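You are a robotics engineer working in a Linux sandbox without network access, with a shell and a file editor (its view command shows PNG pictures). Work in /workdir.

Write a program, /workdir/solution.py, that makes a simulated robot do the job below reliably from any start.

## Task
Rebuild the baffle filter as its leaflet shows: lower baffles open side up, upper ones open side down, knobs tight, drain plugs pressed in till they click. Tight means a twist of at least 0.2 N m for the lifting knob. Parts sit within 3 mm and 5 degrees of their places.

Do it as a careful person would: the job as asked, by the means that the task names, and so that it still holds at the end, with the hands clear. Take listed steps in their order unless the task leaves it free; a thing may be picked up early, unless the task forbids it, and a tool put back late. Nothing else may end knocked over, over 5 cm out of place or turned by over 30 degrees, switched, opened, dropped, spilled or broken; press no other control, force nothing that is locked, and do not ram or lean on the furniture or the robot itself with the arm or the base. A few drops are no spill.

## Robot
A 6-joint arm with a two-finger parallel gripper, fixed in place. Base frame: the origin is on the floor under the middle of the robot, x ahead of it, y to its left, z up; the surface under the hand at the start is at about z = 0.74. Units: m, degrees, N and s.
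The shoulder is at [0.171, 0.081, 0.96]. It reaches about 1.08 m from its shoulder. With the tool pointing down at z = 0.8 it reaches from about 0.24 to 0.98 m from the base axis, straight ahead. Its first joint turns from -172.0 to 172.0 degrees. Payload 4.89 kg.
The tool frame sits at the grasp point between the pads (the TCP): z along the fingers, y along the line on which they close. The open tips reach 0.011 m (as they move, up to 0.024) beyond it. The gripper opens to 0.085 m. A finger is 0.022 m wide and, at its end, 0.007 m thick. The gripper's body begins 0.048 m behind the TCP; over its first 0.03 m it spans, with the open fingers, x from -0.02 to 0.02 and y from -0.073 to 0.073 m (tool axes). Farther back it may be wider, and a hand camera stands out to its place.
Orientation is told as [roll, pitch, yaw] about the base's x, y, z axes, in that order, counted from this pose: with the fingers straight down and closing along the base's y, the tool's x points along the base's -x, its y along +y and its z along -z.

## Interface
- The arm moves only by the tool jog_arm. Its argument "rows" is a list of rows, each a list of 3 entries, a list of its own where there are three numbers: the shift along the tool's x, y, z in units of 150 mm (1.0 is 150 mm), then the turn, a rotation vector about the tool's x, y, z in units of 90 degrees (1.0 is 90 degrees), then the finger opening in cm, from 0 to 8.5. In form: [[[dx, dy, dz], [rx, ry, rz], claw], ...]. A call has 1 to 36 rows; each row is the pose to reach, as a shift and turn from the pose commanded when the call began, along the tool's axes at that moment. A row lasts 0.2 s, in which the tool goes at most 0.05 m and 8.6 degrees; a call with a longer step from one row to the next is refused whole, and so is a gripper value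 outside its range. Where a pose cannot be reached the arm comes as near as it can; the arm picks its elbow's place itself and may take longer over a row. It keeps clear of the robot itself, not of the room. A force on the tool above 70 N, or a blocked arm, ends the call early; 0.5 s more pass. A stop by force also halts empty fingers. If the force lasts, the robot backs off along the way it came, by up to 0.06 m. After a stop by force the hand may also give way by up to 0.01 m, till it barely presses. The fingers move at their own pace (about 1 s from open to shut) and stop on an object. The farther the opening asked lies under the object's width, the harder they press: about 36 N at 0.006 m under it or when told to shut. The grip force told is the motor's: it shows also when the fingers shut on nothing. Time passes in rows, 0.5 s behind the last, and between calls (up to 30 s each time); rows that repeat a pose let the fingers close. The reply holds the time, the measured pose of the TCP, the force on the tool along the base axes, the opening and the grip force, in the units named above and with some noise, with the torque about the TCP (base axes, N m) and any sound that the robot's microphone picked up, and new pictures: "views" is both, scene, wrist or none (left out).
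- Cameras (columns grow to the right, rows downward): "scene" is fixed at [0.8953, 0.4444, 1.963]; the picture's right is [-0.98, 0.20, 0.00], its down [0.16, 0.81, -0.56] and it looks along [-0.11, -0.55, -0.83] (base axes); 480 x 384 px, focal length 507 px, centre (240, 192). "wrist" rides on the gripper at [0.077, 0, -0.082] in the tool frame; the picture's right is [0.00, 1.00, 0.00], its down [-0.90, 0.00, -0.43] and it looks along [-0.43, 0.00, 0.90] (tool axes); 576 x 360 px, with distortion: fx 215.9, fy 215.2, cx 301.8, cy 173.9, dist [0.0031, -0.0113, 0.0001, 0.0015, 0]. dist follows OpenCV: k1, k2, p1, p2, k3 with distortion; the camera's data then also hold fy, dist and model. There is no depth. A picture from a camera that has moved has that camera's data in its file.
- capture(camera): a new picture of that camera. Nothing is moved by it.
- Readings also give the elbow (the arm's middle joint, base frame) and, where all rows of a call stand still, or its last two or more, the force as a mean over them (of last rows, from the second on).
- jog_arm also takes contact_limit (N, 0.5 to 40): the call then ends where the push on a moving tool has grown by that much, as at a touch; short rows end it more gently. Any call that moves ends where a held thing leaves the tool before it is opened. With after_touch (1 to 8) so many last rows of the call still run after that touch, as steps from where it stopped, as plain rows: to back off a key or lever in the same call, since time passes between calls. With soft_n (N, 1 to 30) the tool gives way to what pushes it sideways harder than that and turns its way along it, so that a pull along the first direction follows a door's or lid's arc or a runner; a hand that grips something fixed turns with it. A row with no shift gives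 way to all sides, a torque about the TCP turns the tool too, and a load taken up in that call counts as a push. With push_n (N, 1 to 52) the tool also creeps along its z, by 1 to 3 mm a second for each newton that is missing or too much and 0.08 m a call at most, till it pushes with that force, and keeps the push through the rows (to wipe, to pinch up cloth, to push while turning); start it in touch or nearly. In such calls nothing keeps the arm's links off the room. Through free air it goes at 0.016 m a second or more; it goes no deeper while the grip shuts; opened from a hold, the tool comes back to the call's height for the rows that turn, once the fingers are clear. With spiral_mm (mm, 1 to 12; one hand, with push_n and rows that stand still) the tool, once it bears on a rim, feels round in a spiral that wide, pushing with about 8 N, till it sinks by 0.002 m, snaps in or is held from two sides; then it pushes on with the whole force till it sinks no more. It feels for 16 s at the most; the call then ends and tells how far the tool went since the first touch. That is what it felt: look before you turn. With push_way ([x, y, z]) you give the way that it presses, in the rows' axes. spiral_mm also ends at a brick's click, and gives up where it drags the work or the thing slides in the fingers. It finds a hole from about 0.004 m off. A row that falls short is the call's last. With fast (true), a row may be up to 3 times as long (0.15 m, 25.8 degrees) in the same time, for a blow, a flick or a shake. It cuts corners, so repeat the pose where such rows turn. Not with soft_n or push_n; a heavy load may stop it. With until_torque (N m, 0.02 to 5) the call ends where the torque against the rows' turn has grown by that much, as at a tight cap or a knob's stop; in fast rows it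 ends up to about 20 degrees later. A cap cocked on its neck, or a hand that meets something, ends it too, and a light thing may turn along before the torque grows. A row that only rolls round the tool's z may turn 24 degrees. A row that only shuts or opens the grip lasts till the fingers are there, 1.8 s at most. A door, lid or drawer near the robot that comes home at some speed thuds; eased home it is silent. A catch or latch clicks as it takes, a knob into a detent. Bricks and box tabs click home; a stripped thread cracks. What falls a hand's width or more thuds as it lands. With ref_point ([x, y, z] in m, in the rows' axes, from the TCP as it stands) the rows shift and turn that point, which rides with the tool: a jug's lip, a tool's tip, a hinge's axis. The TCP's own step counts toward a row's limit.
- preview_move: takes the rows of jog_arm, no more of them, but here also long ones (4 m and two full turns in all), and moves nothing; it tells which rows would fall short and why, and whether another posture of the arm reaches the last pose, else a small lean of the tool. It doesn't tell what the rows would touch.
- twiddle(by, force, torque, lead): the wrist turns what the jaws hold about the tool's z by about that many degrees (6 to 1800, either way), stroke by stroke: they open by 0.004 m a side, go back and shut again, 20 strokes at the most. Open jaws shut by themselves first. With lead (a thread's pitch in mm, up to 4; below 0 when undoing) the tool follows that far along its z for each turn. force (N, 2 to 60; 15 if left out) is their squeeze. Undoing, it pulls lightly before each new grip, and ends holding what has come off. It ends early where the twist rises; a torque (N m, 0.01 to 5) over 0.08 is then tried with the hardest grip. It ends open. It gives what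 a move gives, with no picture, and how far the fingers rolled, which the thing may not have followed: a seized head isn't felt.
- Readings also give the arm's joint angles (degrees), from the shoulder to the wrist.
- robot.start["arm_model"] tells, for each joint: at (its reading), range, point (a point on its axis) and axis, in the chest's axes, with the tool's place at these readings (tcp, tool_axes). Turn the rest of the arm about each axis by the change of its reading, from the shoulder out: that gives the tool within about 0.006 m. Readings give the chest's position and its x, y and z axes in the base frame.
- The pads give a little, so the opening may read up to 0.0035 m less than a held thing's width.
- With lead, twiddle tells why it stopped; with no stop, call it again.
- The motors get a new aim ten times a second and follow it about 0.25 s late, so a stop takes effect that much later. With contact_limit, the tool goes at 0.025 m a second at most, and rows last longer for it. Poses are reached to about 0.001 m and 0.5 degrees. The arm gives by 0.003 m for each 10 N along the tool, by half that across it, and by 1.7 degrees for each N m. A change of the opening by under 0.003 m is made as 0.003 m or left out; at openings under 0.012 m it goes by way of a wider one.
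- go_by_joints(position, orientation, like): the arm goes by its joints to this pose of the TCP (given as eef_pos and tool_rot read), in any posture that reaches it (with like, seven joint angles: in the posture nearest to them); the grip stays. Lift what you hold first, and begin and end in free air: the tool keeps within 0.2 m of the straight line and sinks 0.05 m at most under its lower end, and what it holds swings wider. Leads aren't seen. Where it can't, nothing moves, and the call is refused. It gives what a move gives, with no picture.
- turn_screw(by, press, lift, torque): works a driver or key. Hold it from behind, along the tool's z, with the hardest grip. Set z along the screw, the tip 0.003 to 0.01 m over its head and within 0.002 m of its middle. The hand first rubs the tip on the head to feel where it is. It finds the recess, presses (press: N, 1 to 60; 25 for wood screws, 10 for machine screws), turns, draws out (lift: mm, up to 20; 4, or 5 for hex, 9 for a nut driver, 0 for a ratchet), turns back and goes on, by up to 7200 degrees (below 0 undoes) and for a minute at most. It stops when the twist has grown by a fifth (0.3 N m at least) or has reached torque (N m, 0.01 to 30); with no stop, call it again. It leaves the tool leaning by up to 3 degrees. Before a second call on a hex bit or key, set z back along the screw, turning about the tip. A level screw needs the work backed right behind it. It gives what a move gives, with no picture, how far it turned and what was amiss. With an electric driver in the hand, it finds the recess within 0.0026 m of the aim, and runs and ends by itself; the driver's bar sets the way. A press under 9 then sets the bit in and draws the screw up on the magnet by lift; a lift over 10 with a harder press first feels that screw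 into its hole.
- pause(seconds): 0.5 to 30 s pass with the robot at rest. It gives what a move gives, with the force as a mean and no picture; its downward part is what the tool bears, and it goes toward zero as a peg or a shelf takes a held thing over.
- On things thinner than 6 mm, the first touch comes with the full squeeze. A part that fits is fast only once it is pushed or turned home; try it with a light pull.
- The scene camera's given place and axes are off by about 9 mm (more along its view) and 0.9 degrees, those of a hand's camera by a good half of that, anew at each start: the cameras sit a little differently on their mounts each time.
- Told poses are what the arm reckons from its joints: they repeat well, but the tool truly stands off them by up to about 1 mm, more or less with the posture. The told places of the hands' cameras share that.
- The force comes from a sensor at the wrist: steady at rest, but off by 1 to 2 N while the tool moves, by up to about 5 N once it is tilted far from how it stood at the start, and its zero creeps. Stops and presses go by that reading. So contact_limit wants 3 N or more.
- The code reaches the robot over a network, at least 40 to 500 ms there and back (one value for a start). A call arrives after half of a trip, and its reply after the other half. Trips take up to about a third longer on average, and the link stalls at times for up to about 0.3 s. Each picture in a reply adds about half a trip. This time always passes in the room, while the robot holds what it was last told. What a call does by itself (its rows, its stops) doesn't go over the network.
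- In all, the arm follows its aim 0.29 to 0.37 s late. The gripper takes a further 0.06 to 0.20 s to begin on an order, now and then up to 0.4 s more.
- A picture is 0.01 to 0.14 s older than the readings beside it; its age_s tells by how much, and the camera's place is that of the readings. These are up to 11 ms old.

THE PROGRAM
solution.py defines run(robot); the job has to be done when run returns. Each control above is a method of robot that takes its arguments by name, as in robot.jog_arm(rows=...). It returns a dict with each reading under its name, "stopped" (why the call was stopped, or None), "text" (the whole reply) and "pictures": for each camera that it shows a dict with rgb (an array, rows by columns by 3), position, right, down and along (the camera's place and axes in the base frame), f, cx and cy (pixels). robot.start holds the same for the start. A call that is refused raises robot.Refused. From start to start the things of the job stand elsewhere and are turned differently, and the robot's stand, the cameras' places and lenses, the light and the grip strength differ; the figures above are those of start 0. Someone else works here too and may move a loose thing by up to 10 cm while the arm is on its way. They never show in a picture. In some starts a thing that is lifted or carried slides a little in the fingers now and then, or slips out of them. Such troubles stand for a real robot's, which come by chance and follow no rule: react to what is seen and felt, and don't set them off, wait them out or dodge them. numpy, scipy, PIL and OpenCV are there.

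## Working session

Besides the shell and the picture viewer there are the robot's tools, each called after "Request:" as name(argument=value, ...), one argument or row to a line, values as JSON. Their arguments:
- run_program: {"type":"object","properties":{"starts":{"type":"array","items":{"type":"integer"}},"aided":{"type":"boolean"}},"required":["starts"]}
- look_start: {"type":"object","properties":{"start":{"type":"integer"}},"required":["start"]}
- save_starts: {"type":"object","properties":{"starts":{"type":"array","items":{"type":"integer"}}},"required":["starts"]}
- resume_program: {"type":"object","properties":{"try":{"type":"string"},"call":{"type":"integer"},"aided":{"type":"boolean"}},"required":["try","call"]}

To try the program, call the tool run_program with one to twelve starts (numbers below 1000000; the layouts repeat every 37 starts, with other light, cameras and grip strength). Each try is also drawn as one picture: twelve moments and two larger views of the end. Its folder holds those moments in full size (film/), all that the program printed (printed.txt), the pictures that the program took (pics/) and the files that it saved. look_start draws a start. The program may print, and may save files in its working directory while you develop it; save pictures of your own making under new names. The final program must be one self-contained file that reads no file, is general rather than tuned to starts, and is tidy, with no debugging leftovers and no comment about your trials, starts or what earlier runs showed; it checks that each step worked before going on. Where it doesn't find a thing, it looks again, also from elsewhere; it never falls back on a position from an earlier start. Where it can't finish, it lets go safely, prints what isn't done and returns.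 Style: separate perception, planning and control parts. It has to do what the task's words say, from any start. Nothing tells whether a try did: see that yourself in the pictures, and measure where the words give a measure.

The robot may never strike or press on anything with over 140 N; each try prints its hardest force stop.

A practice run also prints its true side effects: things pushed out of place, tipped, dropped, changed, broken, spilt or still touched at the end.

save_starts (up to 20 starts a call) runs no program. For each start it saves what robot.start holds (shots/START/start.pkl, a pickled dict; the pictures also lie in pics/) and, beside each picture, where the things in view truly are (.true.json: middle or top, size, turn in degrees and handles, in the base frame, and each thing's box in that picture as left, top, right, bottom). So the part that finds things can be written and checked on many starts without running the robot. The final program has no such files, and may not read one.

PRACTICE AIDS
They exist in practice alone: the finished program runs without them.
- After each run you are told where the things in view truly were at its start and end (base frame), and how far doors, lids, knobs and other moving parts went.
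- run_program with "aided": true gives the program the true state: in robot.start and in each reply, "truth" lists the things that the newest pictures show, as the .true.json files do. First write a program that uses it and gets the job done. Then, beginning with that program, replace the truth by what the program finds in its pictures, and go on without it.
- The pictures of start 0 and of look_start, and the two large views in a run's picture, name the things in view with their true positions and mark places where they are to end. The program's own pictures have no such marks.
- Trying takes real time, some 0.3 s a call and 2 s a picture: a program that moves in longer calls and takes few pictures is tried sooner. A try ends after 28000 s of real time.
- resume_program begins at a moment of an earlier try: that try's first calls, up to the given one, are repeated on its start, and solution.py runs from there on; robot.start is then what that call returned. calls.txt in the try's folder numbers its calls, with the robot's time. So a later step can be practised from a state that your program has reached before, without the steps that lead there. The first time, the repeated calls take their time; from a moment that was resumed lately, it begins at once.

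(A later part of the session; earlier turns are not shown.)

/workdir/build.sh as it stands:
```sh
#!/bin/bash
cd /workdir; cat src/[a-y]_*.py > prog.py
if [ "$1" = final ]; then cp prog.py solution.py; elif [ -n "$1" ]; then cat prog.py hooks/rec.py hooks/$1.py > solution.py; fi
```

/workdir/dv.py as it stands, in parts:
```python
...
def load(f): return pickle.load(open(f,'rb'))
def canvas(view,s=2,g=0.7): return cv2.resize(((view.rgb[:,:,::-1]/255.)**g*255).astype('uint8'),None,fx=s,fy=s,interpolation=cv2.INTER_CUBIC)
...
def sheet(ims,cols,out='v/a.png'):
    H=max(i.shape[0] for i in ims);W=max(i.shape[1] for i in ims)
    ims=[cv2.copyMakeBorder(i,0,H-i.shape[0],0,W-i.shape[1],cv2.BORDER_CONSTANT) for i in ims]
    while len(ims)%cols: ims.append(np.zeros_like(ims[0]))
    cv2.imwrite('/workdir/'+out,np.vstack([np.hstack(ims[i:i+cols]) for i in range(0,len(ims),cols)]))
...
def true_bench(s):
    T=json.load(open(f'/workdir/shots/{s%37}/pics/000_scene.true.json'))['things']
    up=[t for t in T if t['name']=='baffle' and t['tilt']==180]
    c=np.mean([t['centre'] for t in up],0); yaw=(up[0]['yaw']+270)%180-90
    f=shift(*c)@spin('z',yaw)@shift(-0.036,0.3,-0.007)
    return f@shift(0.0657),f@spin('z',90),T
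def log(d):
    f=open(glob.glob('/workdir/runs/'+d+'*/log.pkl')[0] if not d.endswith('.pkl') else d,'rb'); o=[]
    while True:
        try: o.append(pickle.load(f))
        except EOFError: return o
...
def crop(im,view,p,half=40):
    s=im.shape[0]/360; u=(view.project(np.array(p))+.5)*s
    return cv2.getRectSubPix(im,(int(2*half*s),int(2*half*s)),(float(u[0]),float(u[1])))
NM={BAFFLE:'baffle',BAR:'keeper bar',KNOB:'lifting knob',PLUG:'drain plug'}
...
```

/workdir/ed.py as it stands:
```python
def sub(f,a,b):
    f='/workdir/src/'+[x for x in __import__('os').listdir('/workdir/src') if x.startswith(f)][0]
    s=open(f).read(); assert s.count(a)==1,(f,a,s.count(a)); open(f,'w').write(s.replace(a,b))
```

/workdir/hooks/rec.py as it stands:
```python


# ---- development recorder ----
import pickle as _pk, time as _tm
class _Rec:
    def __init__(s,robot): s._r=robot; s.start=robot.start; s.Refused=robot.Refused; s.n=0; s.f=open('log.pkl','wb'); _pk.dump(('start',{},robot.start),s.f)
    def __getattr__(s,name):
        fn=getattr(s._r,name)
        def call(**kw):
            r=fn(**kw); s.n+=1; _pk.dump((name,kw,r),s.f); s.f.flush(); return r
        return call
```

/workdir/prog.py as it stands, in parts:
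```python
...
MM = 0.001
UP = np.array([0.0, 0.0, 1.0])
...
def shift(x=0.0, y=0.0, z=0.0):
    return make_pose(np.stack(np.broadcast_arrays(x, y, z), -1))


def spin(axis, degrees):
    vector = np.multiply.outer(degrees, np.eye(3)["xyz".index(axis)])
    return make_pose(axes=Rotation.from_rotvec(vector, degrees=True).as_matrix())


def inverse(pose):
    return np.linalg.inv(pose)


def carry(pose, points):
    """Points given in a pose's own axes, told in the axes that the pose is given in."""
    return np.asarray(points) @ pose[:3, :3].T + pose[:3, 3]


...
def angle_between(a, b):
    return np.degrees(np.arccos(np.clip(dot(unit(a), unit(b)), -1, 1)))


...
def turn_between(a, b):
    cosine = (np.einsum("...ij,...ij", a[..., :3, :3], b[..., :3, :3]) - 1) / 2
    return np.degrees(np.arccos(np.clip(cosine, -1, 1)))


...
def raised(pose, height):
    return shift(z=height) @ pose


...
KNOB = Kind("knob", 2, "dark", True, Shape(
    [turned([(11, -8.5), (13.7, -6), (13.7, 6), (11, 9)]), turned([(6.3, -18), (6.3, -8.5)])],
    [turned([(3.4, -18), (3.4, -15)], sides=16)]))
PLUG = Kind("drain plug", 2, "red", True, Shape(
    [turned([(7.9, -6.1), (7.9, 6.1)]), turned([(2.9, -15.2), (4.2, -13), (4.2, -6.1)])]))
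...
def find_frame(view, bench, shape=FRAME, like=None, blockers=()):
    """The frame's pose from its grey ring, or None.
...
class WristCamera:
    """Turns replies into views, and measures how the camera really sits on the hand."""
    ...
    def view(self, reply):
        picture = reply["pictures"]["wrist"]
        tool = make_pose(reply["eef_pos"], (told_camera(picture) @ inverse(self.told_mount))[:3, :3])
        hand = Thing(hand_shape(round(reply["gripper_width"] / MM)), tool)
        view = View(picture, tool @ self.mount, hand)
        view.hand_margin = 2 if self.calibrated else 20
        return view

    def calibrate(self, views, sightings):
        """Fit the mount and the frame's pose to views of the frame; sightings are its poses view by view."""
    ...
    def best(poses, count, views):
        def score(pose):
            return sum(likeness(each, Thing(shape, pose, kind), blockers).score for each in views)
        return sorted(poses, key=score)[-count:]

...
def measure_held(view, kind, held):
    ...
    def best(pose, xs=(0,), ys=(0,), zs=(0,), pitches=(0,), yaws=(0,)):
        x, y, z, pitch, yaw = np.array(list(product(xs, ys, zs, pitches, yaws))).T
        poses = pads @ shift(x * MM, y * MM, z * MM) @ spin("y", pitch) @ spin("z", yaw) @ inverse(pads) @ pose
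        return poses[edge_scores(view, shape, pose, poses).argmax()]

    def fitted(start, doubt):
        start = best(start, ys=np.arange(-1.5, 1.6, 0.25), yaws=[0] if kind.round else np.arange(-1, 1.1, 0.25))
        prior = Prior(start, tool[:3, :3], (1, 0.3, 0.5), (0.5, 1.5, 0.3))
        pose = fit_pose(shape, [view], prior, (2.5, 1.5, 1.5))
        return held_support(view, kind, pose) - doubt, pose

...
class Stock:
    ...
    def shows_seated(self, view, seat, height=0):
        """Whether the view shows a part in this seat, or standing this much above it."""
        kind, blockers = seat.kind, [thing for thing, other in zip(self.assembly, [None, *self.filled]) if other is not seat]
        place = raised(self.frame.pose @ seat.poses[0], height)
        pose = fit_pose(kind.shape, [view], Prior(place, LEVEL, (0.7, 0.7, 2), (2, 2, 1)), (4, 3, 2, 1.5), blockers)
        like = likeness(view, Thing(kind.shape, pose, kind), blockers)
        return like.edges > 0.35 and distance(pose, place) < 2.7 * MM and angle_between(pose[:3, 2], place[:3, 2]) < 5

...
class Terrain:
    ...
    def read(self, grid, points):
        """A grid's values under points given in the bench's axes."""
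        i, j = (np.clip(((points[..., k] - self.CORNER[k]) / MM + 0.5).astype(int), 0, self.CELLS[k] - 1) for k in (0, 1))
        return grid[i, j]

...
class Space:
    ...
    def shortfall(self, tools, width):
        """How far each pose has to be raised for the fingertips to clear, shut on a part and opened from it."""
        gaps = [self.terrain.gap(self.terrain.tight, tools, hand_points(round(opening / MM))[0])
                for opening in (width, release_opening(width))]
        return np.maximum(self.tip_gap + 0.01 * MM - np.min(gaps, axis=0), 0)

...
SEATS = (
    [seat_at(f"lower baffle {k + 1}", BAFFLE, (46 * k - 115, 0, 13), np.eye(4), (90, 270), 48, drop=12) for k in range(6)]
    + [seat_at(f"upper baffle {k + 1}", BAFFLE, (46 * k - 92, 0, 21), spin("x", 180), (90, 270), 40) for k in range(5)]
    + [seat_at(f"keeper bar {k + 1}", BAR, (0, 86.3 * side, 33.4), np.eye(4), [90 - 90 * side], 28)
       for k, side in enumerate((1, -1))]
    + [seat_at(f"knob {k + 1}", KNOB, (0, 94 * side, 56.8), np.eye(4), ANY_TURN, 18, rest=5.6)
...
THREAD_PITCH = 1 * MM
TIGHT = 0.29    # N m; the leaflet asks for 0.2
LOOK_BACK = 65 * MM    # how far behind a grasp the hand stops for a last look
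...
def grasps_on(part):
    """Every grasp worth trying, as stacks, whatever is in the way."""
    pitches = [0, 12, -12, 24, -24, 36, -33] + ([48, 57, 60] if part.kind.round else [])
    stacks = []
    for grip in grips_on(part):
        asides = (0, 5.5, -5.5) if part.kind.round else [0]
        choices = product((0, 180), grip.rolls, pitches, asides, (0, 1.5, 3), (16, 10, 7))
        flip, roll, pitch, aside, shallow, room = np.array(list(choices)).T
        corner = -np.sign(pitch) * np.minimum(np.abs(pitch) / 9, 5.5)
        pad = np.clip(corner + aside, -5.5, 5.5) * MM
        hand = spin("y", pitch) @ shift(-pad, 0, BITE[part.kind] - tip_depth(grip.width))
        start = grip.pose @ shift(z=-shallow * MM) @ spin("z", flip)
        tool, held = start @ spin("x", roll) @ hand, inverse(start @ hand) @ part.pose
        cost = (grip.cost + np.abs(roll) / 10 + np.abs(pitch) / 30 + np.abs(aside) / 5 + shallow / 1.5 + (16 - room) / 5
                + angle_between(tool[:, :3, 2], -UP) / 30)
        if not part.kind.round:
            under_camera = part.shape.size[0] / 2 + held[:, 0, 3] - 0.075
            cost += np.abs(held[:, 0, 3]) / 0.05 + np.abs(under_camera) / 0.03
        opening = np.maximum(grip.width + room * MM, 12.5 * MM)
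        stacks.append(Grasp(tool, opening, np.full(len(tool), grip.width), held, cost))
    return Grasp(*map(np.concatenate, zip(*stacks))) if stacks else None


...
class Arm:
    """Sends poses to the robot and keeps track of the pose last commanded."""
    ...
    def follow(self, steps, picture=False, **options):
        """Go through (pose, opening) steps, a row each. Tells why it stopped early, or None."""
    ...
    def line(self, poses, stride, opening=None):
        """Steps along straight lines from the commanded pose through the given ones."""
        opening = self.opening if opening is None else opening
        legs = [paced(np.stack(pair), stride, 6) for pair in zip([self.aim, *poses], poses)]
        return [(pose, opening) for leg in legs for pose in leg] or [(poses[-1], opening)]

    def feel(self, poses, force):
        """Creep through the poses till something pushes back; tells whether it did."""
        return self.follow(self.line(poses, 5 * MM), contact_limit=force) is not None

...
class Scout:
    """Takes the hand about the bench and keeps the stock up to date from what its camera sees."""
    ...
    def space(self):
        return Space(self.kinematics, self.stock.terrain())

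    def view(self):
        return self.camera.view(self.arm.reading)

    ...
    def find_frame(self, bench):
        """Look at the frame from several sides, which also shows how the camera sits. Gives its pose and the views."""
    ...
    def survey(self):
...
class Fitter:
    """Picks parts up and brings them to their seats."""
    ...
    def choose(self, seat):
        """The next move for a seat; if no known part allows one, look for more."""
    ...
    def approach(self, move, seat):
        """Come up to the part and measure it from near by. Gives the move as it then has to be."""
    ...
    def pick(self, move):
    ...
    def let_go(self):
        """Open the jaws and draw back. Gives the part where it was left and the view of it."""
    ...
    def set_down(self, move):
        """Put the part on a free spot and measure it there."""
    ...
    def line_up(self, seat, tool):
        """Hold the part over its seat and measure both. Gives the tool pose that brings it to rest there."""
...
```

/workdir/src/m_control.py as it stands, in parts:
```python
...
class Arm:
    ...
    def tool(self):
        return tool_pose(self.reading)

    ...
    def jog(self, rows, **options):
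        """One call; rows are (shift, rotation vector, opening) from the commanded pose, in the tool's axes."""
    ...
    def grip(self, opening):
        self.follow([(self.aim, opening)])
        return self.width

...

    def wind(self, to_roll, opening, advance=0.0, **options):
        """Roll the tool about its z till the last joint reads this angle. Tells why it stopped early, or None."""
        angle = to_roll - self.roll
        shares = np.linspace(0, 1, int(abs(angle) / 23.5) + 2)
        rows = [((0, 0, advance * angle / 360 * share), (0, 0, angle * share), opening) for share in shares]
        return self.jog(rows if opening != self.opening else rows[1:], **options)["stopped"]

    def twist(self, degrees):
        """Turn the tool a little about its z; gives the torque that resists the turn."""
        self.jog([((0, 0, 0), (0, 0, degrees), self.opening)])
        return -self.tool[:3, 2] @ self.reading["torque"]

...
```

View /workdir/runs/012_start5/film.png

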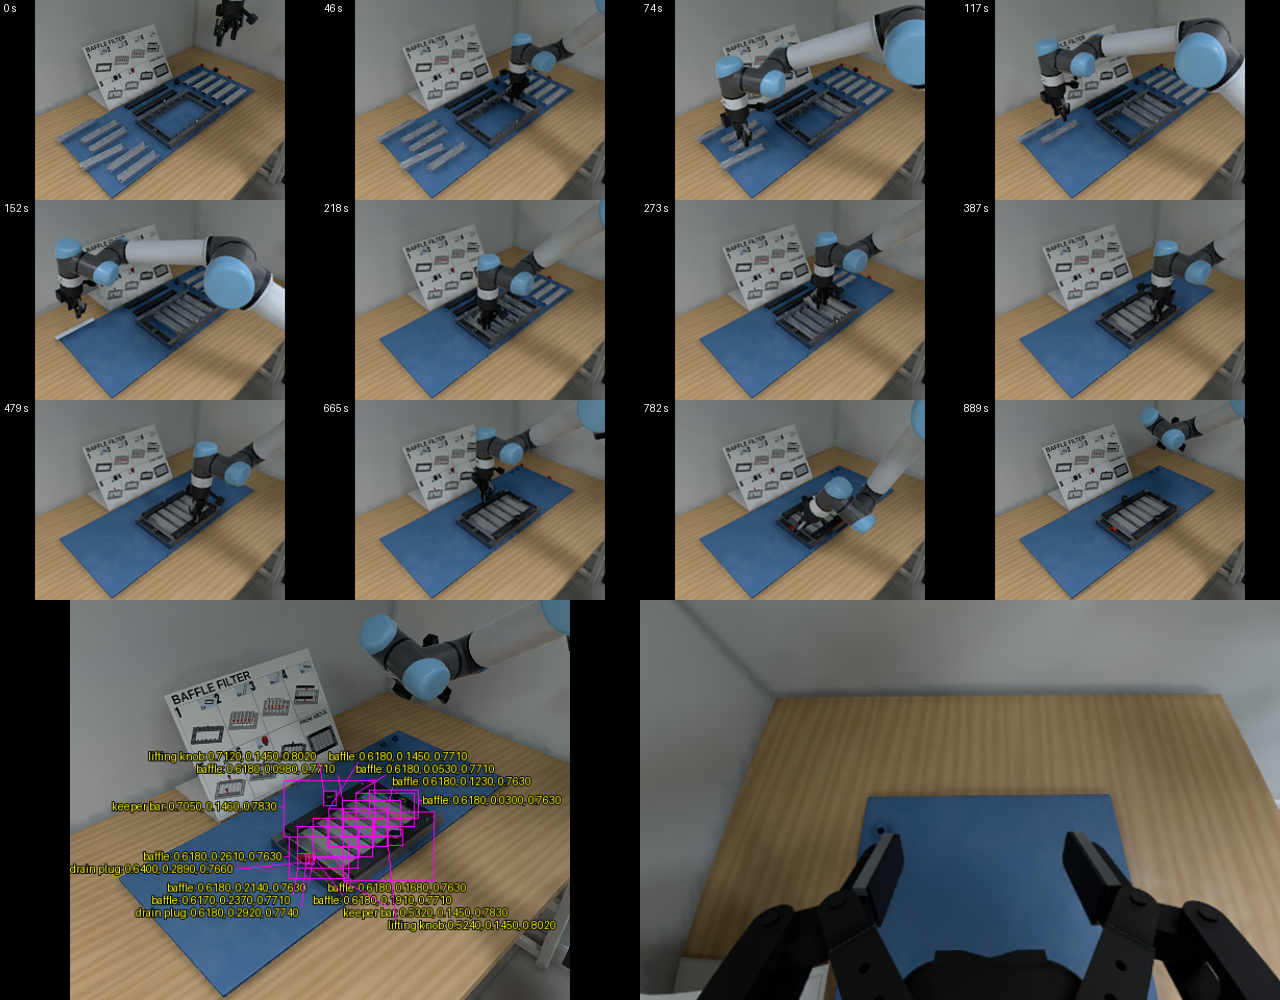

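```bash
cd /workdir && ls runs/012_start5 runs/012_start5/pics | head -20; grep tightens runs/012_start5/trace.txt; cat > t.py <<'E'
from dv import *
L=log('012')
for i in [11,12,13,14,47,48,49,57,58,59]:
    n,k,r=L[i]; print(i,n,{a:(len(b),np.round(b[-1][0],3).tolist(),b[-1][2]) if a=='rows' else b for a,b in k.items()}); print('   ',r['text'][:700].replace('\n',' | '))
print(L[200][2].keys())
E
python3 t.py
```

```text
runs/012_start5:
calls.txt
film
film.png
log.pkl
pics
printed.txt
solution.py
trace.txt

runs/012_start5/pics:
000_scene.json
000_scene.png
000_wrist.json
000_wrist.png
001_wrist.json
001_wrist.png
002_wrist.json
002_wrist.png
004_wrist.json
207/492 tightens True 0.02* 0.01* 0.01* 0.01* 0.13 0.12 0.25 0.19 0.22 0.24 0.40 0.18* 0.13* 0.13* 0.18* 0.41 0.19* 0.19* -0.03* -0.07* 0.40 -0.08* -0.05* 0.21* 0.24* 0.37 -0.00* 0.09* -0.01* 0.01* 0.52 0.20* 0.04* 0.13* -0.05* 0.55 0.21* 0.03* 0.08* -0.02* 0.50 0.39* 0.08* 0.05* 0.06* 0.58 0.28* 0.35* 0.33* 0.31*
326/683 tightens True -0.00* -0.00* 0.01* 0.00* 0.11 0.16 0.17 0.12 0.16 0.25 0.22 0.27 0.31 0.40 0.22* 0.21* 0.11* 0.13* 0.39 0.23* 0.20* 0.06* 0.09* 0.32 0.12* 0.13* 0.03* 0.01* 0.27 0.10* 0.04* -0.03* -0.06* 0.22 0.22 0.36 0.45 0.23* 0.18* 0.12* 0.21* 0.44 0.36* 0.24* 0.18* 0.21* 0.46 0.25* 0.20* 0.25* 0.17* 0.51 0.39* 0.36* 0.22* 0.18* 0.60 0.29* 0.20* 0.25* 0.22* 0.63 0.26* 0.16* 0.30* 0.08* 0.60 0.45* 0.29* 0.16* 0.26* 0.67 0.38* 0.17* 0.25* 0.16* 0.69 0.43* 0.16* 0.13* 0.24* 0.73 0.36* 0.35* 0.28* 0.30*
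11 jog_arm {'rows': (12, [-2.836, 0.622, -0.428], 0.0), 'fast': True, 'views': 'wrist'}
    time_s: 42.9 | eef_pos: [0.63, 0.0303, 0.8455] | tool_rot: [0.1, 0.0, 180.0] | force: [0.2, 0.4, 0.0] | mean force: [0.02, 0.28, -0.07] | torque: [-0.07, 0.01, 0.0] | gripper_width: 0.03 | grip_force: 42.5 | joint angles: [-10.5, 22.9, 0.0, 109.5, 132.3, 90.1, 169.5] | elbow: [0.2241, -0.0231, 1.3517] | joints allow a turn about the tool's z of: [0.0, -340.0] | chest position: [-0.0001, -0.0001, 0.9601] | chest axes: [[1.0, 0.0, 0.0], [0.0, 1.0, 0.0], [0.0, 0.0, 1.0]]
12 jog_arm {'rows': (11, [-0.004, -0.001, 0.34], 0.0), 'contact_limit': 5}
    time_s: 46.3 | eef_pos: [0.6298, 0.0307, 0.7951] | tool_rot: [0.5, 0.3, 180.0] | force: [-1.1, 0.7, 1.4] | torque: [-0.14, -0.13, 0.0] | gripper_width: 0.03 | grip_force: 42.7 | joint angles: [-10.3, 28.0, 0.0, 111.6, 140.0, 90.4, 169.7] | elbow: [0.2581, -0.029, 1.3348] | joints allow a turn about the tool's z of: [0.0, -340.0] | chest position: [-0.0001, -0.0001, 0.9601] | chest axes: [[1.0, 0.0, 0.0], [0.0, 1.0, 0.0], [0.0, 0.0, 1.0]]
13 jog_arm {'rows': (1, [0.0, 0.0, 0.0], 3.6999999999999997)}
    time_s: 47.3 | eef_pos: [0.6294, 0.0304, 0.795] | tool_rot: [0.8, 0.6, 179.9] | force: [-0.5, 0.3, 0.8] | mean force: [-3.8, 1.8, 9.4] | torque: [-0.41, -0.1, 0.04] | gripper_width: 0.0312 | grip_force: 2.0 | joint angles: [-10.2, 28.0, 0.0, 111.9, 140.5, 90.7, 169.8] | elbow: [0.257, -0.0289, 1.335] | joints allow a turn about the tool's z of: [0.0, -340.0] | chest position: [-0.0001, -0.0002, 0.9601] | chest axes: [[1.0, -0.0001, 0.0], [0.0001, 1.0, 0.0], [0.0, 0.0, 1.0]] | stops so far: 1, the hardest at 70 N | stopped in row 1: the force on the tool passed its limit at 70 N (the readings are from after the stop); the commanded pose is now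 the measured one
14 jog_arm {'rows': (7, [-0.0, 0.0, -0.433], 3.6999999999999997), 'views': 'wrist'}
    time_s: 49.5 | eef_pos: [0.6291, 0.0308, 0.8599] | tool_rot: [0.6, 0.6, 179.9] | force: [0.0, 0.4, 0.0] | mean force: [-0.23, 0.51, 0.37] | torque: [-0.06, -0.01, -0.01] | gripper_width: 0.0367 | grip_force: 0.1 | joint angles: [-10.3, 21.3, 0.0, 109.4, 131.3, 90.5, 169.8] | elbow: [0.213, -0.021, 1.3561] | joints allow a turn about the tool's z of: [0.0, -340.0] | chest position: [-0.0001, -0.0001, 0.9601] | chest axes: [[1.0, 0.0, 0.0], [0.0, 1.0, 0.0], [0.0, 0.0, 1.0]] | stops so far: 1, the hardest at 70 N
47 jog_arm {'rows': (14, [0.001, 0.002, 0.424], 4.6), 'contact_limit': 5}
    time_s: 141.2 | eef_pos: [0.8475, 0.4998, 0.7809] | tool_rot: [-13.8, -0.2, 92.5] | force: [-1.0, 0.6, 0.7] | torque: [-0.1, -0.13, 0.0] | gripper_width: 0.046 | grip_force: 0.1 | joint angles: [25.5, 70.0, 0.0, 36.6, 119.4, 95.2, -67.6] | elbow: [0.417, 0.1781, 1.106] | joints allow a turn about the tool's z of: [240.0, -100.0] | chest position: [-0.0001, -0.0001, 0.9601] | chest axes: [[1.0, 0.0, 0.0], [0.0, 1.0, 0.0], [0.0, 0.0, 1.0]] | stops so far: 1, the hardest at 70 N
48 jog_arm {'rows': (1, [0.0, -0.0, 0.0], 0.0)}
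    time_s: 143.0 | eef_pos: [0.8474, 0.4998, 0.7808] | tool_rot: [-13.8, -0.2, 92.5] | force: [-0.3, 0.7, 0.5] | mean force: [-0.92, 0.67, 0.78] | torque: [-0.11, -0.03, -0.01] | gripper_width: 0.0019 | grip_force: 36.6 | joint angles: [25.5, 70.0, 0.0, 36.6, 119.4, 95.2, -67.6] | elbow: [0.417, 0.1781, 1.106] | joints allow a turn about the tool's z of: [240.0, -100.0] | chest position: [-0.0001, -0.0001, 0.9601] | chest axes: [[1.0, 0.0, 0.0], [0.0, 1.0, 0.0], [0.0, 0.0, 1.0]] | stops so far: 1, the hardest at 70 N
49 jog_arm {'rows': (5, [0.0, 0.0, -0.433], 4.6)}
    time_s: 145.6 | eef_pos: [0.8323, 0.4985, 0.8443] | tool_rot: [-13.8, -0.2, 92.5] | force: [-0.4, 0.9, -0.1] | torque: [-0.13, -0.05, -0.02] | gripper_width: 0.046 | grip_force: 0.1 | joint angles: [25.9, 63.6, 0.0, 40.0, 116.3, 95.2, -67.2] | elbow: [0.399, 0.1718, 1.1489] | joints allow a turn about the tool's z of: [240.0, -100.0] | chest position: [-0.0001, -0.0001, 0.9601] | chest axes: [[1.0, 0.0, 0.0], [0.0, 1.0, 0.0], [0.0, 0.0, 1.0]] | stops so far: 1, the hardest at 70 N
57 jog_arm {'rows': (14, [-0.0, -0.0, 0.433], 1.73), 'contact_limit': 5}
    time_s: 166.6 | eef_pos: [0.8586, 0.485, 0.7868] | tool_rot: [-6.4, -0.1, 90.2] | force: [-0.7, 0.7, 0.2] | torque: [-0.12, -0.1, -0.02] | gripper_width: 0.0173 | grip_force: 0.0 | joint angles: [23.7, 76.1, 0.0, 20.5, 102.5, 92.5, -66.6] | elbow: [0.4351, 0.1721, 1.062] | joints allow a turn about the tool's z of: [240.0, -100.0] | chest position: [-0.0001, -0.0001, 0.9601] | chest axes: [[1.0, 0.0, 0.0], [0.0, 1.0, 0.0], [0.0, 0.0, 1.0]] | stops so far: 1, the hardest at 70 N
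58 jog_arm {'rows': (1, [-0.0, -0.0, 0.0], 0.0)}
    time_s: 168.2 | eef_pos: [0.8585, 0.485, 0.7866] | tool_rot: [-6.3, 0.0, 90.2] | force: [-1.2, 0.3, -0.4] | mean force: [-0.61, 0.63, 0.56] | torque: [-0.06, -0.17, 0.0] | gripper_width: 0.0 | grip_force: 33.6 | joint angles: [23.7, 76.1, 0.0, 20.5, 102.4, 92.5, -66.6] | elbow: [0.4351, 0.1721, 1.062] | joints allow a turn about the tool's z of: [240.0, -100.0] | chest position: [-0.0001, -0.0001, 0.9601] | chest axes: [[1.0, 0.0, 0.0], [0.0, 1.0, 0.0], [0.0, 0.0, 1.0]] | stops so far: 1, the hardest at 70 N | stopped in row 1: the held thing left the tool; the commanded pose is now the measured one
59 jog_arm {'rows': (11, [1.588, 1.394, -0.48], 0.0), 'fast': True, 'views': 'wrist'}
    time_s: 171.3 | eef_pos: [0.6432, 0.2456, 0.835] | tool_rot: [-0.3, 0.1, -179.9] | force: [-1.0, 0.6, 0.1] | mean force: [-0.95, 0.71, 0.11] | torque: [-0.1, -0.14, 0.0] | gripper_width: 0.0 | grip_force: 33.3 | joint angles: [10.5, 30.5, 0.0, 99.1, 129.7, 89.7, -169.6] | elbow: [0.2711, 0.0459, 1.326] | joints allow a turn about the tool's z of: [340.0, 0.0] | chest position: [-0.0001, -0.0001, 0.9601] | chest axes: [[1.0, 0.0, 0.0], [0.0, 1.0, 0.0], [0.0, 0.0, 1.0]] | stops so far: 1, the hardest at 70 N
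dict_keys(['stopped', 'text', 'time_s', 'eef_pos', 'tool_rot', 'force', 'mean force', 'torque', 'gripper_width', 'grip_force', 'joint angles', 'elbow', "joints allow a turn about the tool's z of", 'chest position', 'chest axes', 'stops so far', 'truth', 'pictures'])
```

```bash
cd /workdir && cat > t.py <<'E'
from dv import *
L=log('012')
cam=WristCamera(L[0][2]); bench,frame,T=true_bench(5)
V=[cam.view(r) for n,k,r in L[:4]]; F=[find_frame(v,bench) for v in V]; ok=[i for i in range(4) if F[i] is not None]
fr=cam.calibrate([V[i] for i in ok],[F[i] for i in ok]); np.save('v/mount_012_start5.npy',np.stack([cam.mount,fr]))
ims=[]
for i in (336,339,343,356,359,362,366,371):
    r=L[i][2]; v=cam.view(r); im=canvas(v,4,0.6)
    pl=[t for t in r['truth'] if t['name']=='drain plug'] if isinstance(r['truth'],list) else None
    p=carry(v.hand.pose,(0,0,0.02)) if i not in(343,366,371,336) else (carry(fr@SEATS[15].poses[0],(0,0,0)) if i!=336 else (0.645,-0.196,0.758))
    if i in (343,366,371): p=(0.618,0.292,0.775)
    ims.append(crop(im,v,p,45)); print(i,np.round(r['eef_pos'],4),r['tool_rot'],pl)
sheet(ims,4)
E
python3 t.py | cut -c1-600
```

```text
336 [ 0.7057 -0.1605  0.8096] [0.0, 57.0, 31.1] [{'name': 'drain plug', 'centre': [0.84, -0.291, 0.758], 'size': [0.016, 0.016, 0.022], 'yaw': 65.0, 'tilt': 90, 'foot_top_z': [0.748, 0.768]}]
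339 [0.6043 0.2839 0.8235] [0.1, -32.6, 30.0] [{'name': 'drain plug', 'centre': [0.84, -0.291, 0.758], 'size': [0.016, 0.016, 0.022], 'yaw': 65.0, 'tilt': 90, 'foot_top_z': [0.748, 0.768]}]
343 [0.5666 0.2621 0.8549] [0.0, -35.0, 30.0] [{'name': 'drain plug', 'centre': [0.84, -0.291, 0.758], 'size': [0.016, 0.016, 0.022], 'yaw': 65.0, 'tilt': 90, 'foot_top_z': [0.748, 0.768]}]
356 [0.6025 0.2877 0.8244] [0.1, -30.0, 14.8] [{'name': 'drain plug', 'centre': [0.618, 0.292, 0.804], 'size': [0.016, 0.016, 0.022], 'yaw': -180.0, 'tilt': 0, 'foot_top_z': [0.793, 0.816]}]
359 [0.6013 0.2903 0.824 ] [0.1, -31.3, 15.4] [{'name': 'drain plug', 'centre': [0.617, 0.295, 0.805], 'size': [0.016, 0.016, 0.022], 'yaw': -179.0, 'tilt': 1, 'foot_top_z': [0.794, 0.816]}]
362 [0.6022 0.2884 0.8245] [0.1, -31.3, 14.9] [{'name': 'drain plug', 'centre': [0.618, 0.293, 0.805], 'size': [0.016, 0.016, 0.022], 'yaw': -180.0, 'tilt': 1, 'foot_top_z': [0.794, 0.816]}]
366 [0.567  0.2785 0.8538] [0.0, -32.5, 15.1] [{'name': 'drain plug', 'centre': [0.618, 0.292, 0.78], 'size': [0.016, 0.016, 0.022], 'yaw': -180.0, 'tilt': 2, 'foot_top_z': [0.768, 0.791]}]
371 [0.6175 0.2918 0.8473] [0.0, 0.4, 15.0] [{'name': 'drain plug', 'centre': [0.618, 0.292, 0.774], 'size': [0.016, 0.016, 0.022], 'yaw': -180.0, 'tilt': 0, 'foot_top_z': [0.763, 0.785]}]
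```

View /workdir/v/a.png

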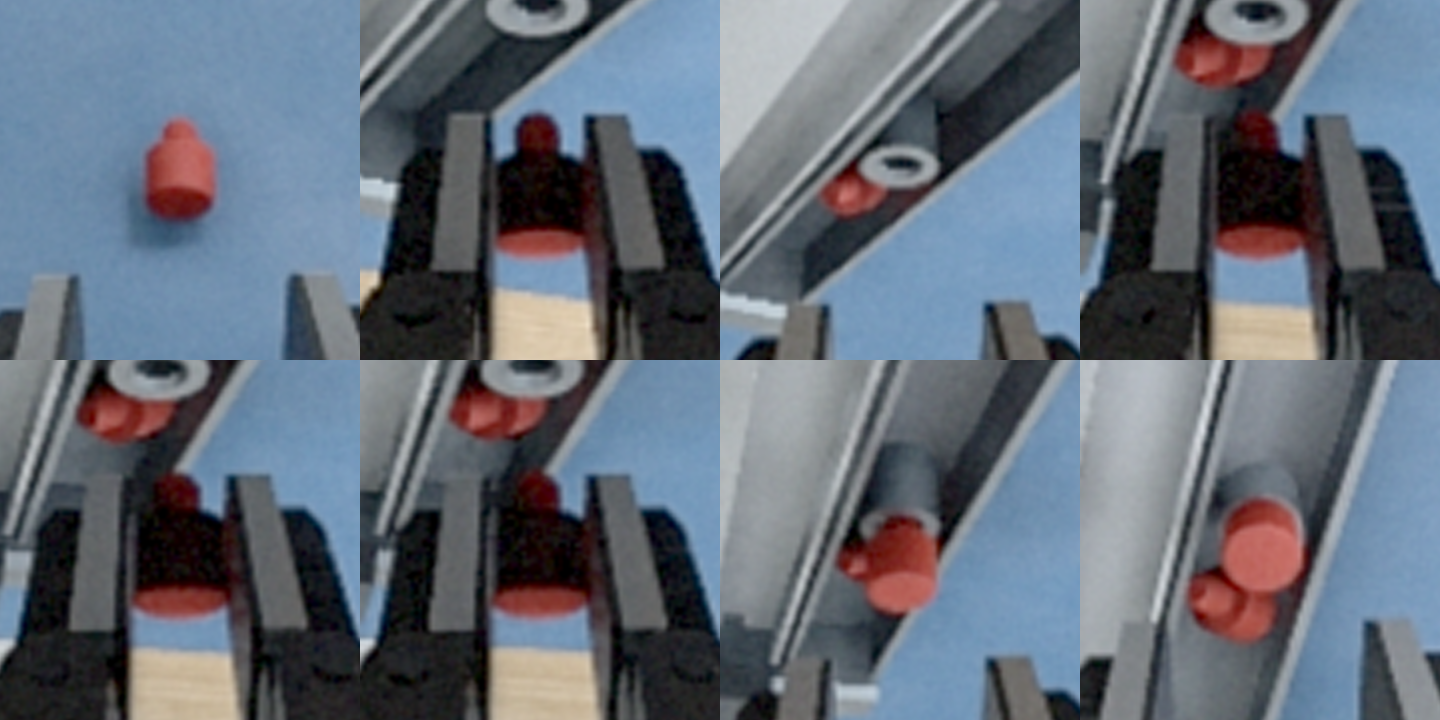

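```bash
cd /workdir && cat > t.py <<'E'
from dv import *
L=log('012')
cam=WristCamera(L[0][2]); cam.mount,fr=np.load('v/mount_012_start5.npy'); cam.calibrated=True
ims=[]
for i in range(46,74):
    r=L[i][2]
    if 'wrist' not in r.get('pictures',{}): continue
    v=cam.view(r)
    if i in (46,50,55,59,69,73): ims.append(canvas(v,1,0.7))
    print(i,np.round(r['eef_pos'],4),r['tool_rot'],r['gripper_width'],[(t['centre'],t['yaw'],t['tilt'],t['foot_top_z']) for t in r['truth'] if t['name']=='baffle' and (t['centre'][1]>0.35 or t['centre'][2]>0.78)])
sheet(ims,2)
print(true_bench(5)[0])
E
python3 t.py | cut -c1-300; ls runs/012_start5/film
```

```text
46 [0.8335 0.4992 0.8428] [-12.7, -0.2, 92.5] 0.046 [([0.852, 0.51, 0.757], -178.0, 0, [0.75, 0.764])]
51 [0.8317 0.509  0.8436] [-13.8, -0.2, 92.5] 0.046 [([0.871, 0.51, 0.754], -180.0, 35, [0.74, 0.769])]
53 [0.84   0.5032 0.8464] [-12.2, 1.4, 88.5] 0.0168 [([0.871, 0.51, 0.754], -180.0, 35, [0.74, 0.769])]
54 [0.8268 0.546  0.8168] [0.1, 24.0, 149.9] 0.0848 [([0.871, 0.51, 0.754], -180.0, 35, [0.74, 0.769])]
55 [0.8531 0.4653 0.8508] [-5.6, -0.1, 90.1] 0.0173 [([0.871, 0.51, 0.754], -180.0, 35, [0.74, 0.769])]
59 [0.6432 0.2456 0.835 ] [-0.3, 0.1, -179.9] 0.0 [([0.89, 0.509, 0.747], 177.0, 0, [0.74, 0.754])]
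61 [0.6039 0.2683 0.951 ] [-0.2, 12.2, 150.0] 0.0848 [([0.89, 0.509, 0.747], 177.0, 0, [0.74, 0.754])]
63 [0.6864 0.1449 1.0033] [-0.1, 12.1, -0.2] 0.0848 [([0.89, 0.509, 0.747], 177.0, 0, [0.74, 0.754])]
64 [0.7984 0.0063 0.9109] [-0.3, 36.0, -90.1] 0.0848 [([0.89, 0.509, 0.747], 177.0, 0, [0.74, 0.754])]
65 [0.7078 0.4803 1.0686] [0.0, 0.1, -89.9] 0.0848 [([0.89, 0.509, 0.747], 177.0, 0, [0.74, 0.754])]
67 [0.8895 0.4827 0.8342] [-10.7, -11.9, 89.2] 0.0175 [([0.89, 0.509, 0.747], 177.0, 0, [0.74, 0.754])]
68 [0.8869 0.4482 0.8347] [-10.3, -11.6, 89.1] 0.0175 [([0.89, 0.509, 0.747], 177.0, 0, [0.74, 0.754])]
69 [0.8742 0.5044 0.8359] [-11.0, -11.6, 89.2] 0.0364 [([0.89, 0.509, 0.747], 177.0, 0, [0.74, 0.754])]
73 [0.5939 0.246  0.8368] [0.0, 0.1, 0.1] 0.0019 [([0.62, 0.26, 0.811], 90.0, 1, [0.803, 0.819])]
[[1.     0.     0.     0.6847]
 [0.     1.     0.     0.145 ]
 [0.     0.     1.     0.75  ]
 [0.     0.     0.     1.    ]]
00_0s.png
01_46s.png
02_74s.png
03_117s.png
04_152s.png
05_218s.png
06_273s.png
07_387s.png
08_479s.png
09_665s.png
10_782s.png
11_889s.png
```

View /workdir/v/a.png

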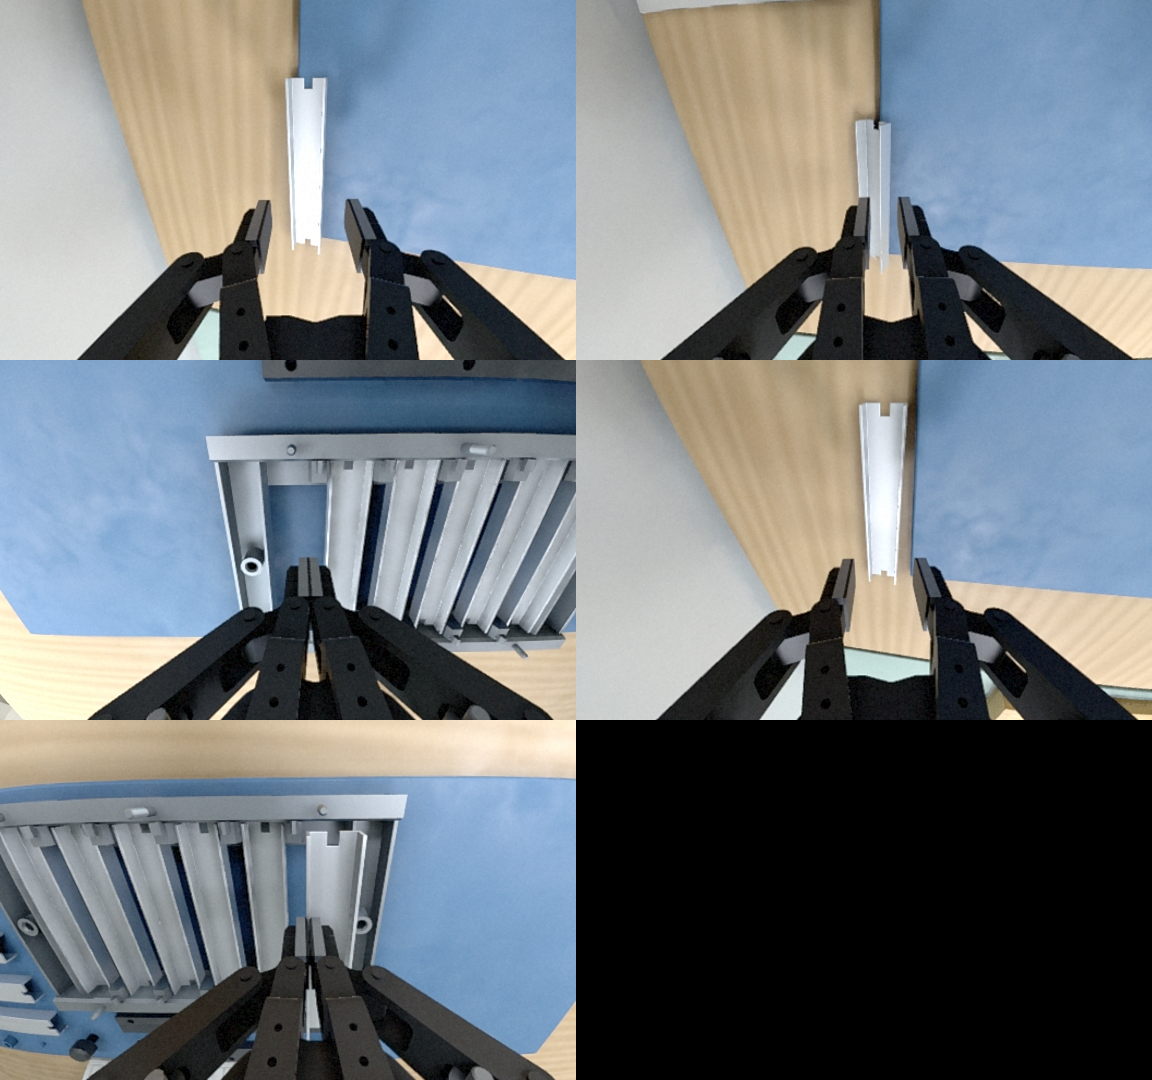

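```bash
cd /workdir && cp -r src v/src_012 && cat > t.py <<'E'
from ed import sub
# control
sub('m_','''    def wind(self, to_roll, opening, advance=0.0, **options):
        """Roll the tool about its z till the last joint reads this angle. Tells why it stopped early, or None."""
        angle = to_roll - self.roll
        shares = np.linspace(0, 1, int(abs(angle) / 23.5) + 2)
''','''    def wind(self, to_roll, opening, advance=0.0, stride=23.5, **options):
        """Roll the tool about its z till the last joint reads this angle. Tells why it stopped early, or None."""
        angle = to_roll - self.roll
        shares = np.linspace(0, 1, int(abs(angle) / stride) + 2)
''')
s=open('src/m_control.py').read()
s=s[:s.index('    def twist(self')]+'''    def press(self, force, **options):
        """Press straight down with this force and ease off again. Tells whether something clicked."""
        still, down = [((0, 0, 0), (0, 0, 0), self.opening)], [float(x) for x in -self.tool[2, :3]]
        heard = str(self.jog(still * 10, push_n=force, push_way=down, **options).get("heard"))
        self.jog(still * 6, push_n=1, push_way=down)
        self.aim = self.tool
        return "snap" in heard or "click" in heard
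'''
open('src/m_control.py','w').write(s)
sub('h_','TIGHT = 0.29    # N m; the leaflet asks for 0.2','TIGHT = 0.34    # N m; the leaflet asks for at least 0.2')
sub('h_','''        start = grip.pose @ shift(z=-shallow * MM) @ spin("z", flip)
''','''        deeper = 0 if part.kind.round else grip.width / 2 * np.sin(np.radians(np.abs(roll)))
        start = grip.pose @ shift(z=deeper - shallow * MM) @ spin("z", flip)
''')
sub('d_','''        start = best(start, ys=np.arange(-1.5, 1.6, 0.25), yaws=[0] if kind.round else np.arange(-1, 1.1, 0.25))
''','''        if not kind.round:
            start = best(start, ys=np.arange(-1.5, 1.6, 0.25), yaws=np.arange(-1, 1.1, 0.25))
''')
E
python3 t.py; cat ed.py; cat > t.py <<'E'
from dv import *
L=log('012')
cam=WristCamera(L[0][2]); cam.mount,fr=np.load('v/mount_012_start5.npy'); cam.calibrated=True
for i in (136,213,216,332,339,348,356,359,362):
    r=L[i][2]; v=cam.view(r); kind=KNOB if i<300 else PLUG
    T=[t for t in r['truth'] if t['name']==NM[kind] and np.linalg.norm(np.array(t['centre'])-r['eef_pos'])<.04]
    print(i,r['gripper_width'],[(np.round(carry(inverse(v.hand.pose),t['centre'])*1000,1),t['tilt']) for t in T], v.rgb[150:200,280:320].reshape(-1,3).min(0))
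E
./build.sh; python3 t.py
```

```text
def sub(f,a,b):
    f='/workdir/src/'+[x for x in __import__('os').listdir('/workdir/src') if x.startswith(f)][0]
    s=open(f).read(); assert s.count(a)==1,(f,a,s.count(a)); open(f,'w').write(s.replace(a,b))
136 0.0264 [(array([-0.6,  0.3, 22.6]), 0)] [14 16 17]
213 0.0281 [(array([ 0.9,  0.3, 23.6]), 2)] [0 4 7]
216 0.0281 [(array([ 0.4, -0.1, 23.5]), 2)] [0 3 8]
332 0.0211 [] [ 0  4 14]
339 0.0149 [] [0 0 0]
348 0.0149 [(array([ 3.5, -0.3, 21. ]), 89)] [ 6  6 11]
356 0.0149 [(array([-3.8,  0.2, 25.7]), 0)] [0 0 0]
359 0.0156 [(array([-4.1,  0.4, 24.7]), 1)] [0 0 0]
362 0.0156 [(array([-3.9,  0.4, 25.2]), 1)] [0 0 0]
```

```bash
cd /workdir && cat > hooks/plug.py <<'E'

def run(robot):
    robot=_Rec(robot); sc=Scout(robot); sc.survey(); f=Fitter(sc); arm=sc.arm
    _j=Arm.jog
    def jog(s,rows,**k):
        t=s.reading['time_s']; r=_j(s,rows,**k)
        if 'push_n' in k: print(robot.n,f"{r['time_s']-t:.1f}s",k['push_n'],'P',np.round((s.tool[:3,3]-AIM[0][:3,3])*1000,1),r['tool_rot'],'F',r['force'],r['gripper_width'],'|',r['text'].split('chest axes')[1][60:].replace('\n',' | ')[:420])
        return r
    Arm.jog=jog; AIM=[None]
    for seat,trials in zip(SEATS[-2:],([((3.5,0),9),((0,-3.5),9),((0,0),40)],[((-2.5,2.5),40)])):
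        for _ in range(4):
            mv=f.approach(f.choose(seat),seat); f.pick(mv)
            if mv.seat is not None: break
            f.set_down(mv)
        tool=mv.tool
        for (x,y),force in trials:
            h=f.held.pose; tool=f.line_up(seat,tool); AIM[0]=tool; aim=shift(x*MM,y*MM)@tool
            print(robot.n,'held change',np.round((f.held.pose-h)[:3,3]*1000,1),round(float(turn_between(h,f.held.pose)),1),'lean',angle_between(tool[:3,2],-UP).round(),'shortfall at seat',sc.space().shortfall(raised(tool,-seat.rest)[None],f.grasp.width)*1000)
            arm.feel([raised(aim,seat.hover-8*MM),raised(aim,-2.5*MM)],4)
            print('touch',np.round((arm.tool[:3,3]-tool[:3,3])*1000,1))
            print('click',arm.press(force,spiral_mm=5))
            if force<20: arm.follow(arm.line([raised(arm.aim,15*MM)],8*MM))
        part,view=f.let_go(); print('seated',sc.stock.shows_seated(view,seat)); sc.stock.filled.append(seat)
E
./build.sh plug
```

```text
(no output)
```

Request:
run_program(
  starts=[5],
  aided=true,
)

```text
start 5: the program ran to its end; ended at 174 s after 53 calls; force stops 0; side effects: none; picture: runs/013_start5/film.png
truly, at the start (base frame, m): baffle middle [0.535, 0.445, 0.757], turned 0.0 degrees; baffle middle [0.595, 0.445, 0.757], turned 0.0 degrees; baffle middle [0.658, 0.512, 0.757], turned -9.0 degrees; baffle middle [0.715, 0.445, 0.757], turned 0.0 degrees; baffle middle [0.775, 0.445, 0.757], turned 0.0 degrees; baffle middle [0.852, 0.51, 0.757], turned -178.0 degrees; baffle middle [0.535, -0.155, 0.757], turned -180.0 degrees; baffle middle [0.595, -0.155, 0.757], turned -180.0 degrees; baffle middle [0.655, -0.155, 0.757], turned -180.0 degrees; baffle middle [0.715, -0.155, 0.757], turned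 -180.0 degrees; baffle middle [0.775, -0.155, 0.757], turned -180.0 degrees; keeper bar middle [0.769, 0.145, 0.755], turned -90.0 degrees; keeper bar middle [0.831, 0.145, 0.755], turned 90.0 degrees; lifting knob middle [0.811, -0.043, 0.763], turned 4.0 degrees; lifting knob middle [0.754, -0.306, 0.753], turned -164.0 degrees; drain plug middle [0.84, -0.293, 0.758], turned 132.0 degrees
truly, at the end (base frame, m): baffle middle [0.535, 0.445, 0.757], turned 0.0 degrees; baffle middle [0.595, 0.445, 0.757], turned 0.0 degrees; baffle middle [0.658, 0.512, 0.757], turned -9.0 degrees; baffle middle [0.715, 0.445, 0.757], turned 0.0 degrees; baffle middle [0.775, 0.445, 0.757], turned 0.0 degrees; baffle middle [0.852, 0.51, 0.757], turned -178.0 degrees; baffle middle [0.535, -0.155, 0.757], turned -180.0 degrees; baffle middle [0.595, -0.155, 0.757], turned -180.0 degrees; baffle middle [0.655, -0.155, 0.757], turned -180.0 degrees; baffle middle [0.715, -0.155, 0.757], turned -180.0 degrees; baffle middle [0.775, -0.155, 0.757], turned -180.0 degrees; keeper bar middle [0.769, 0.145, 0.755], turned -90.0 degrees; keeper bar middle [0.831, 0.145, 0.755], turned 90.0 degrees; lifting knob middle [0.811, -0.043, 0.763], turned 4.0 degrees; lifting knob middle [0.754, -0.306, 0.753], turned -164.0 degrees; drain plug middle [0.618, -0.001, 0.78], turned -164.0 degrees
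21 held change [0.2 0.1 0.1] 0.3 lean 30.0 shortfall at seat [6.53197507]
touch [3.2 0.3 2.4]
23 7.1s 9 P [ 1.1  0.  -2.4] [0.5, -31.0, 150.4] F [1.3, 0.1, 0.8] 0.0156 |  | stopped in row 10: it sank and bears again, or is held from two sides; the commanded pose is now the measured one
24 2.1s 1 P [ 1.1  0.  -2.4] [0.5, -31.0, 150.4] F [0.9, 0.0, 0.6] 0.0156 | 
click False
26 held change [-0.3 -0.   0.1] 1.1 lean 29.0 shortfall at seat [6.32817924]
touch [-0.1 -3.5  2.1]
28 8.3s 9 P [-0.7  0.2 -2.3] [0.5, -30.0, 150.4] F [0.4, -0.2, 0.5] 0.0156 |  | stopped in row 10: it sank and bears again, or is held from two sides; the commanded pose is now the measured one
29 2.0s 1 P [-0.7  0.1 -2.3] [0.4, -30.1, 150.4] F [0.3, 0.6, 0.8] 0.0156 | 
click False
31 held change [-0.2  0.   0.1] 0.1 lean 29.0 shortfall at seat [6.36055169]
touch [-0.   0.1  0.1]
33 11.0s 40 P [ 3.5 -1.3 -5.4] [5.7, -35.9, 144.0] F [0.6, -0.2, 3.0] 0.0156 |  | stopped in row 10: it sank and bears again, or is held from two sides; the commanded pose is now the measured one
34 2.0s 1 P [ 3.5 -1.2 -5.3] [5.7, -35.8, 144.1] F [1.1, -0.4, 1.2] 0.0156 | 
click False
seated True
48 held change [-0.4 -0.1 -0.1] 0.1 lean 32.0 shortfall at seat [7.63506358]
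touch [-3.2  2.8  2.4]
50 12.3s 40 P [-1.5  1.8 -1.9] [-5.0, -34.5, 34.1] F [-1.5, 0.6, 1.7] 0.0156 |  | stopped in row 10: it sank and bears again, or is held from two sides; the commanded pose is now the measured one
51 2.0s 1 P [-1.5  1.8 -1.9] [-5.0, -34.5, 34.1] F [-2.1, 0.5, 1.2] 0.0156 | 
click False
seated True
```

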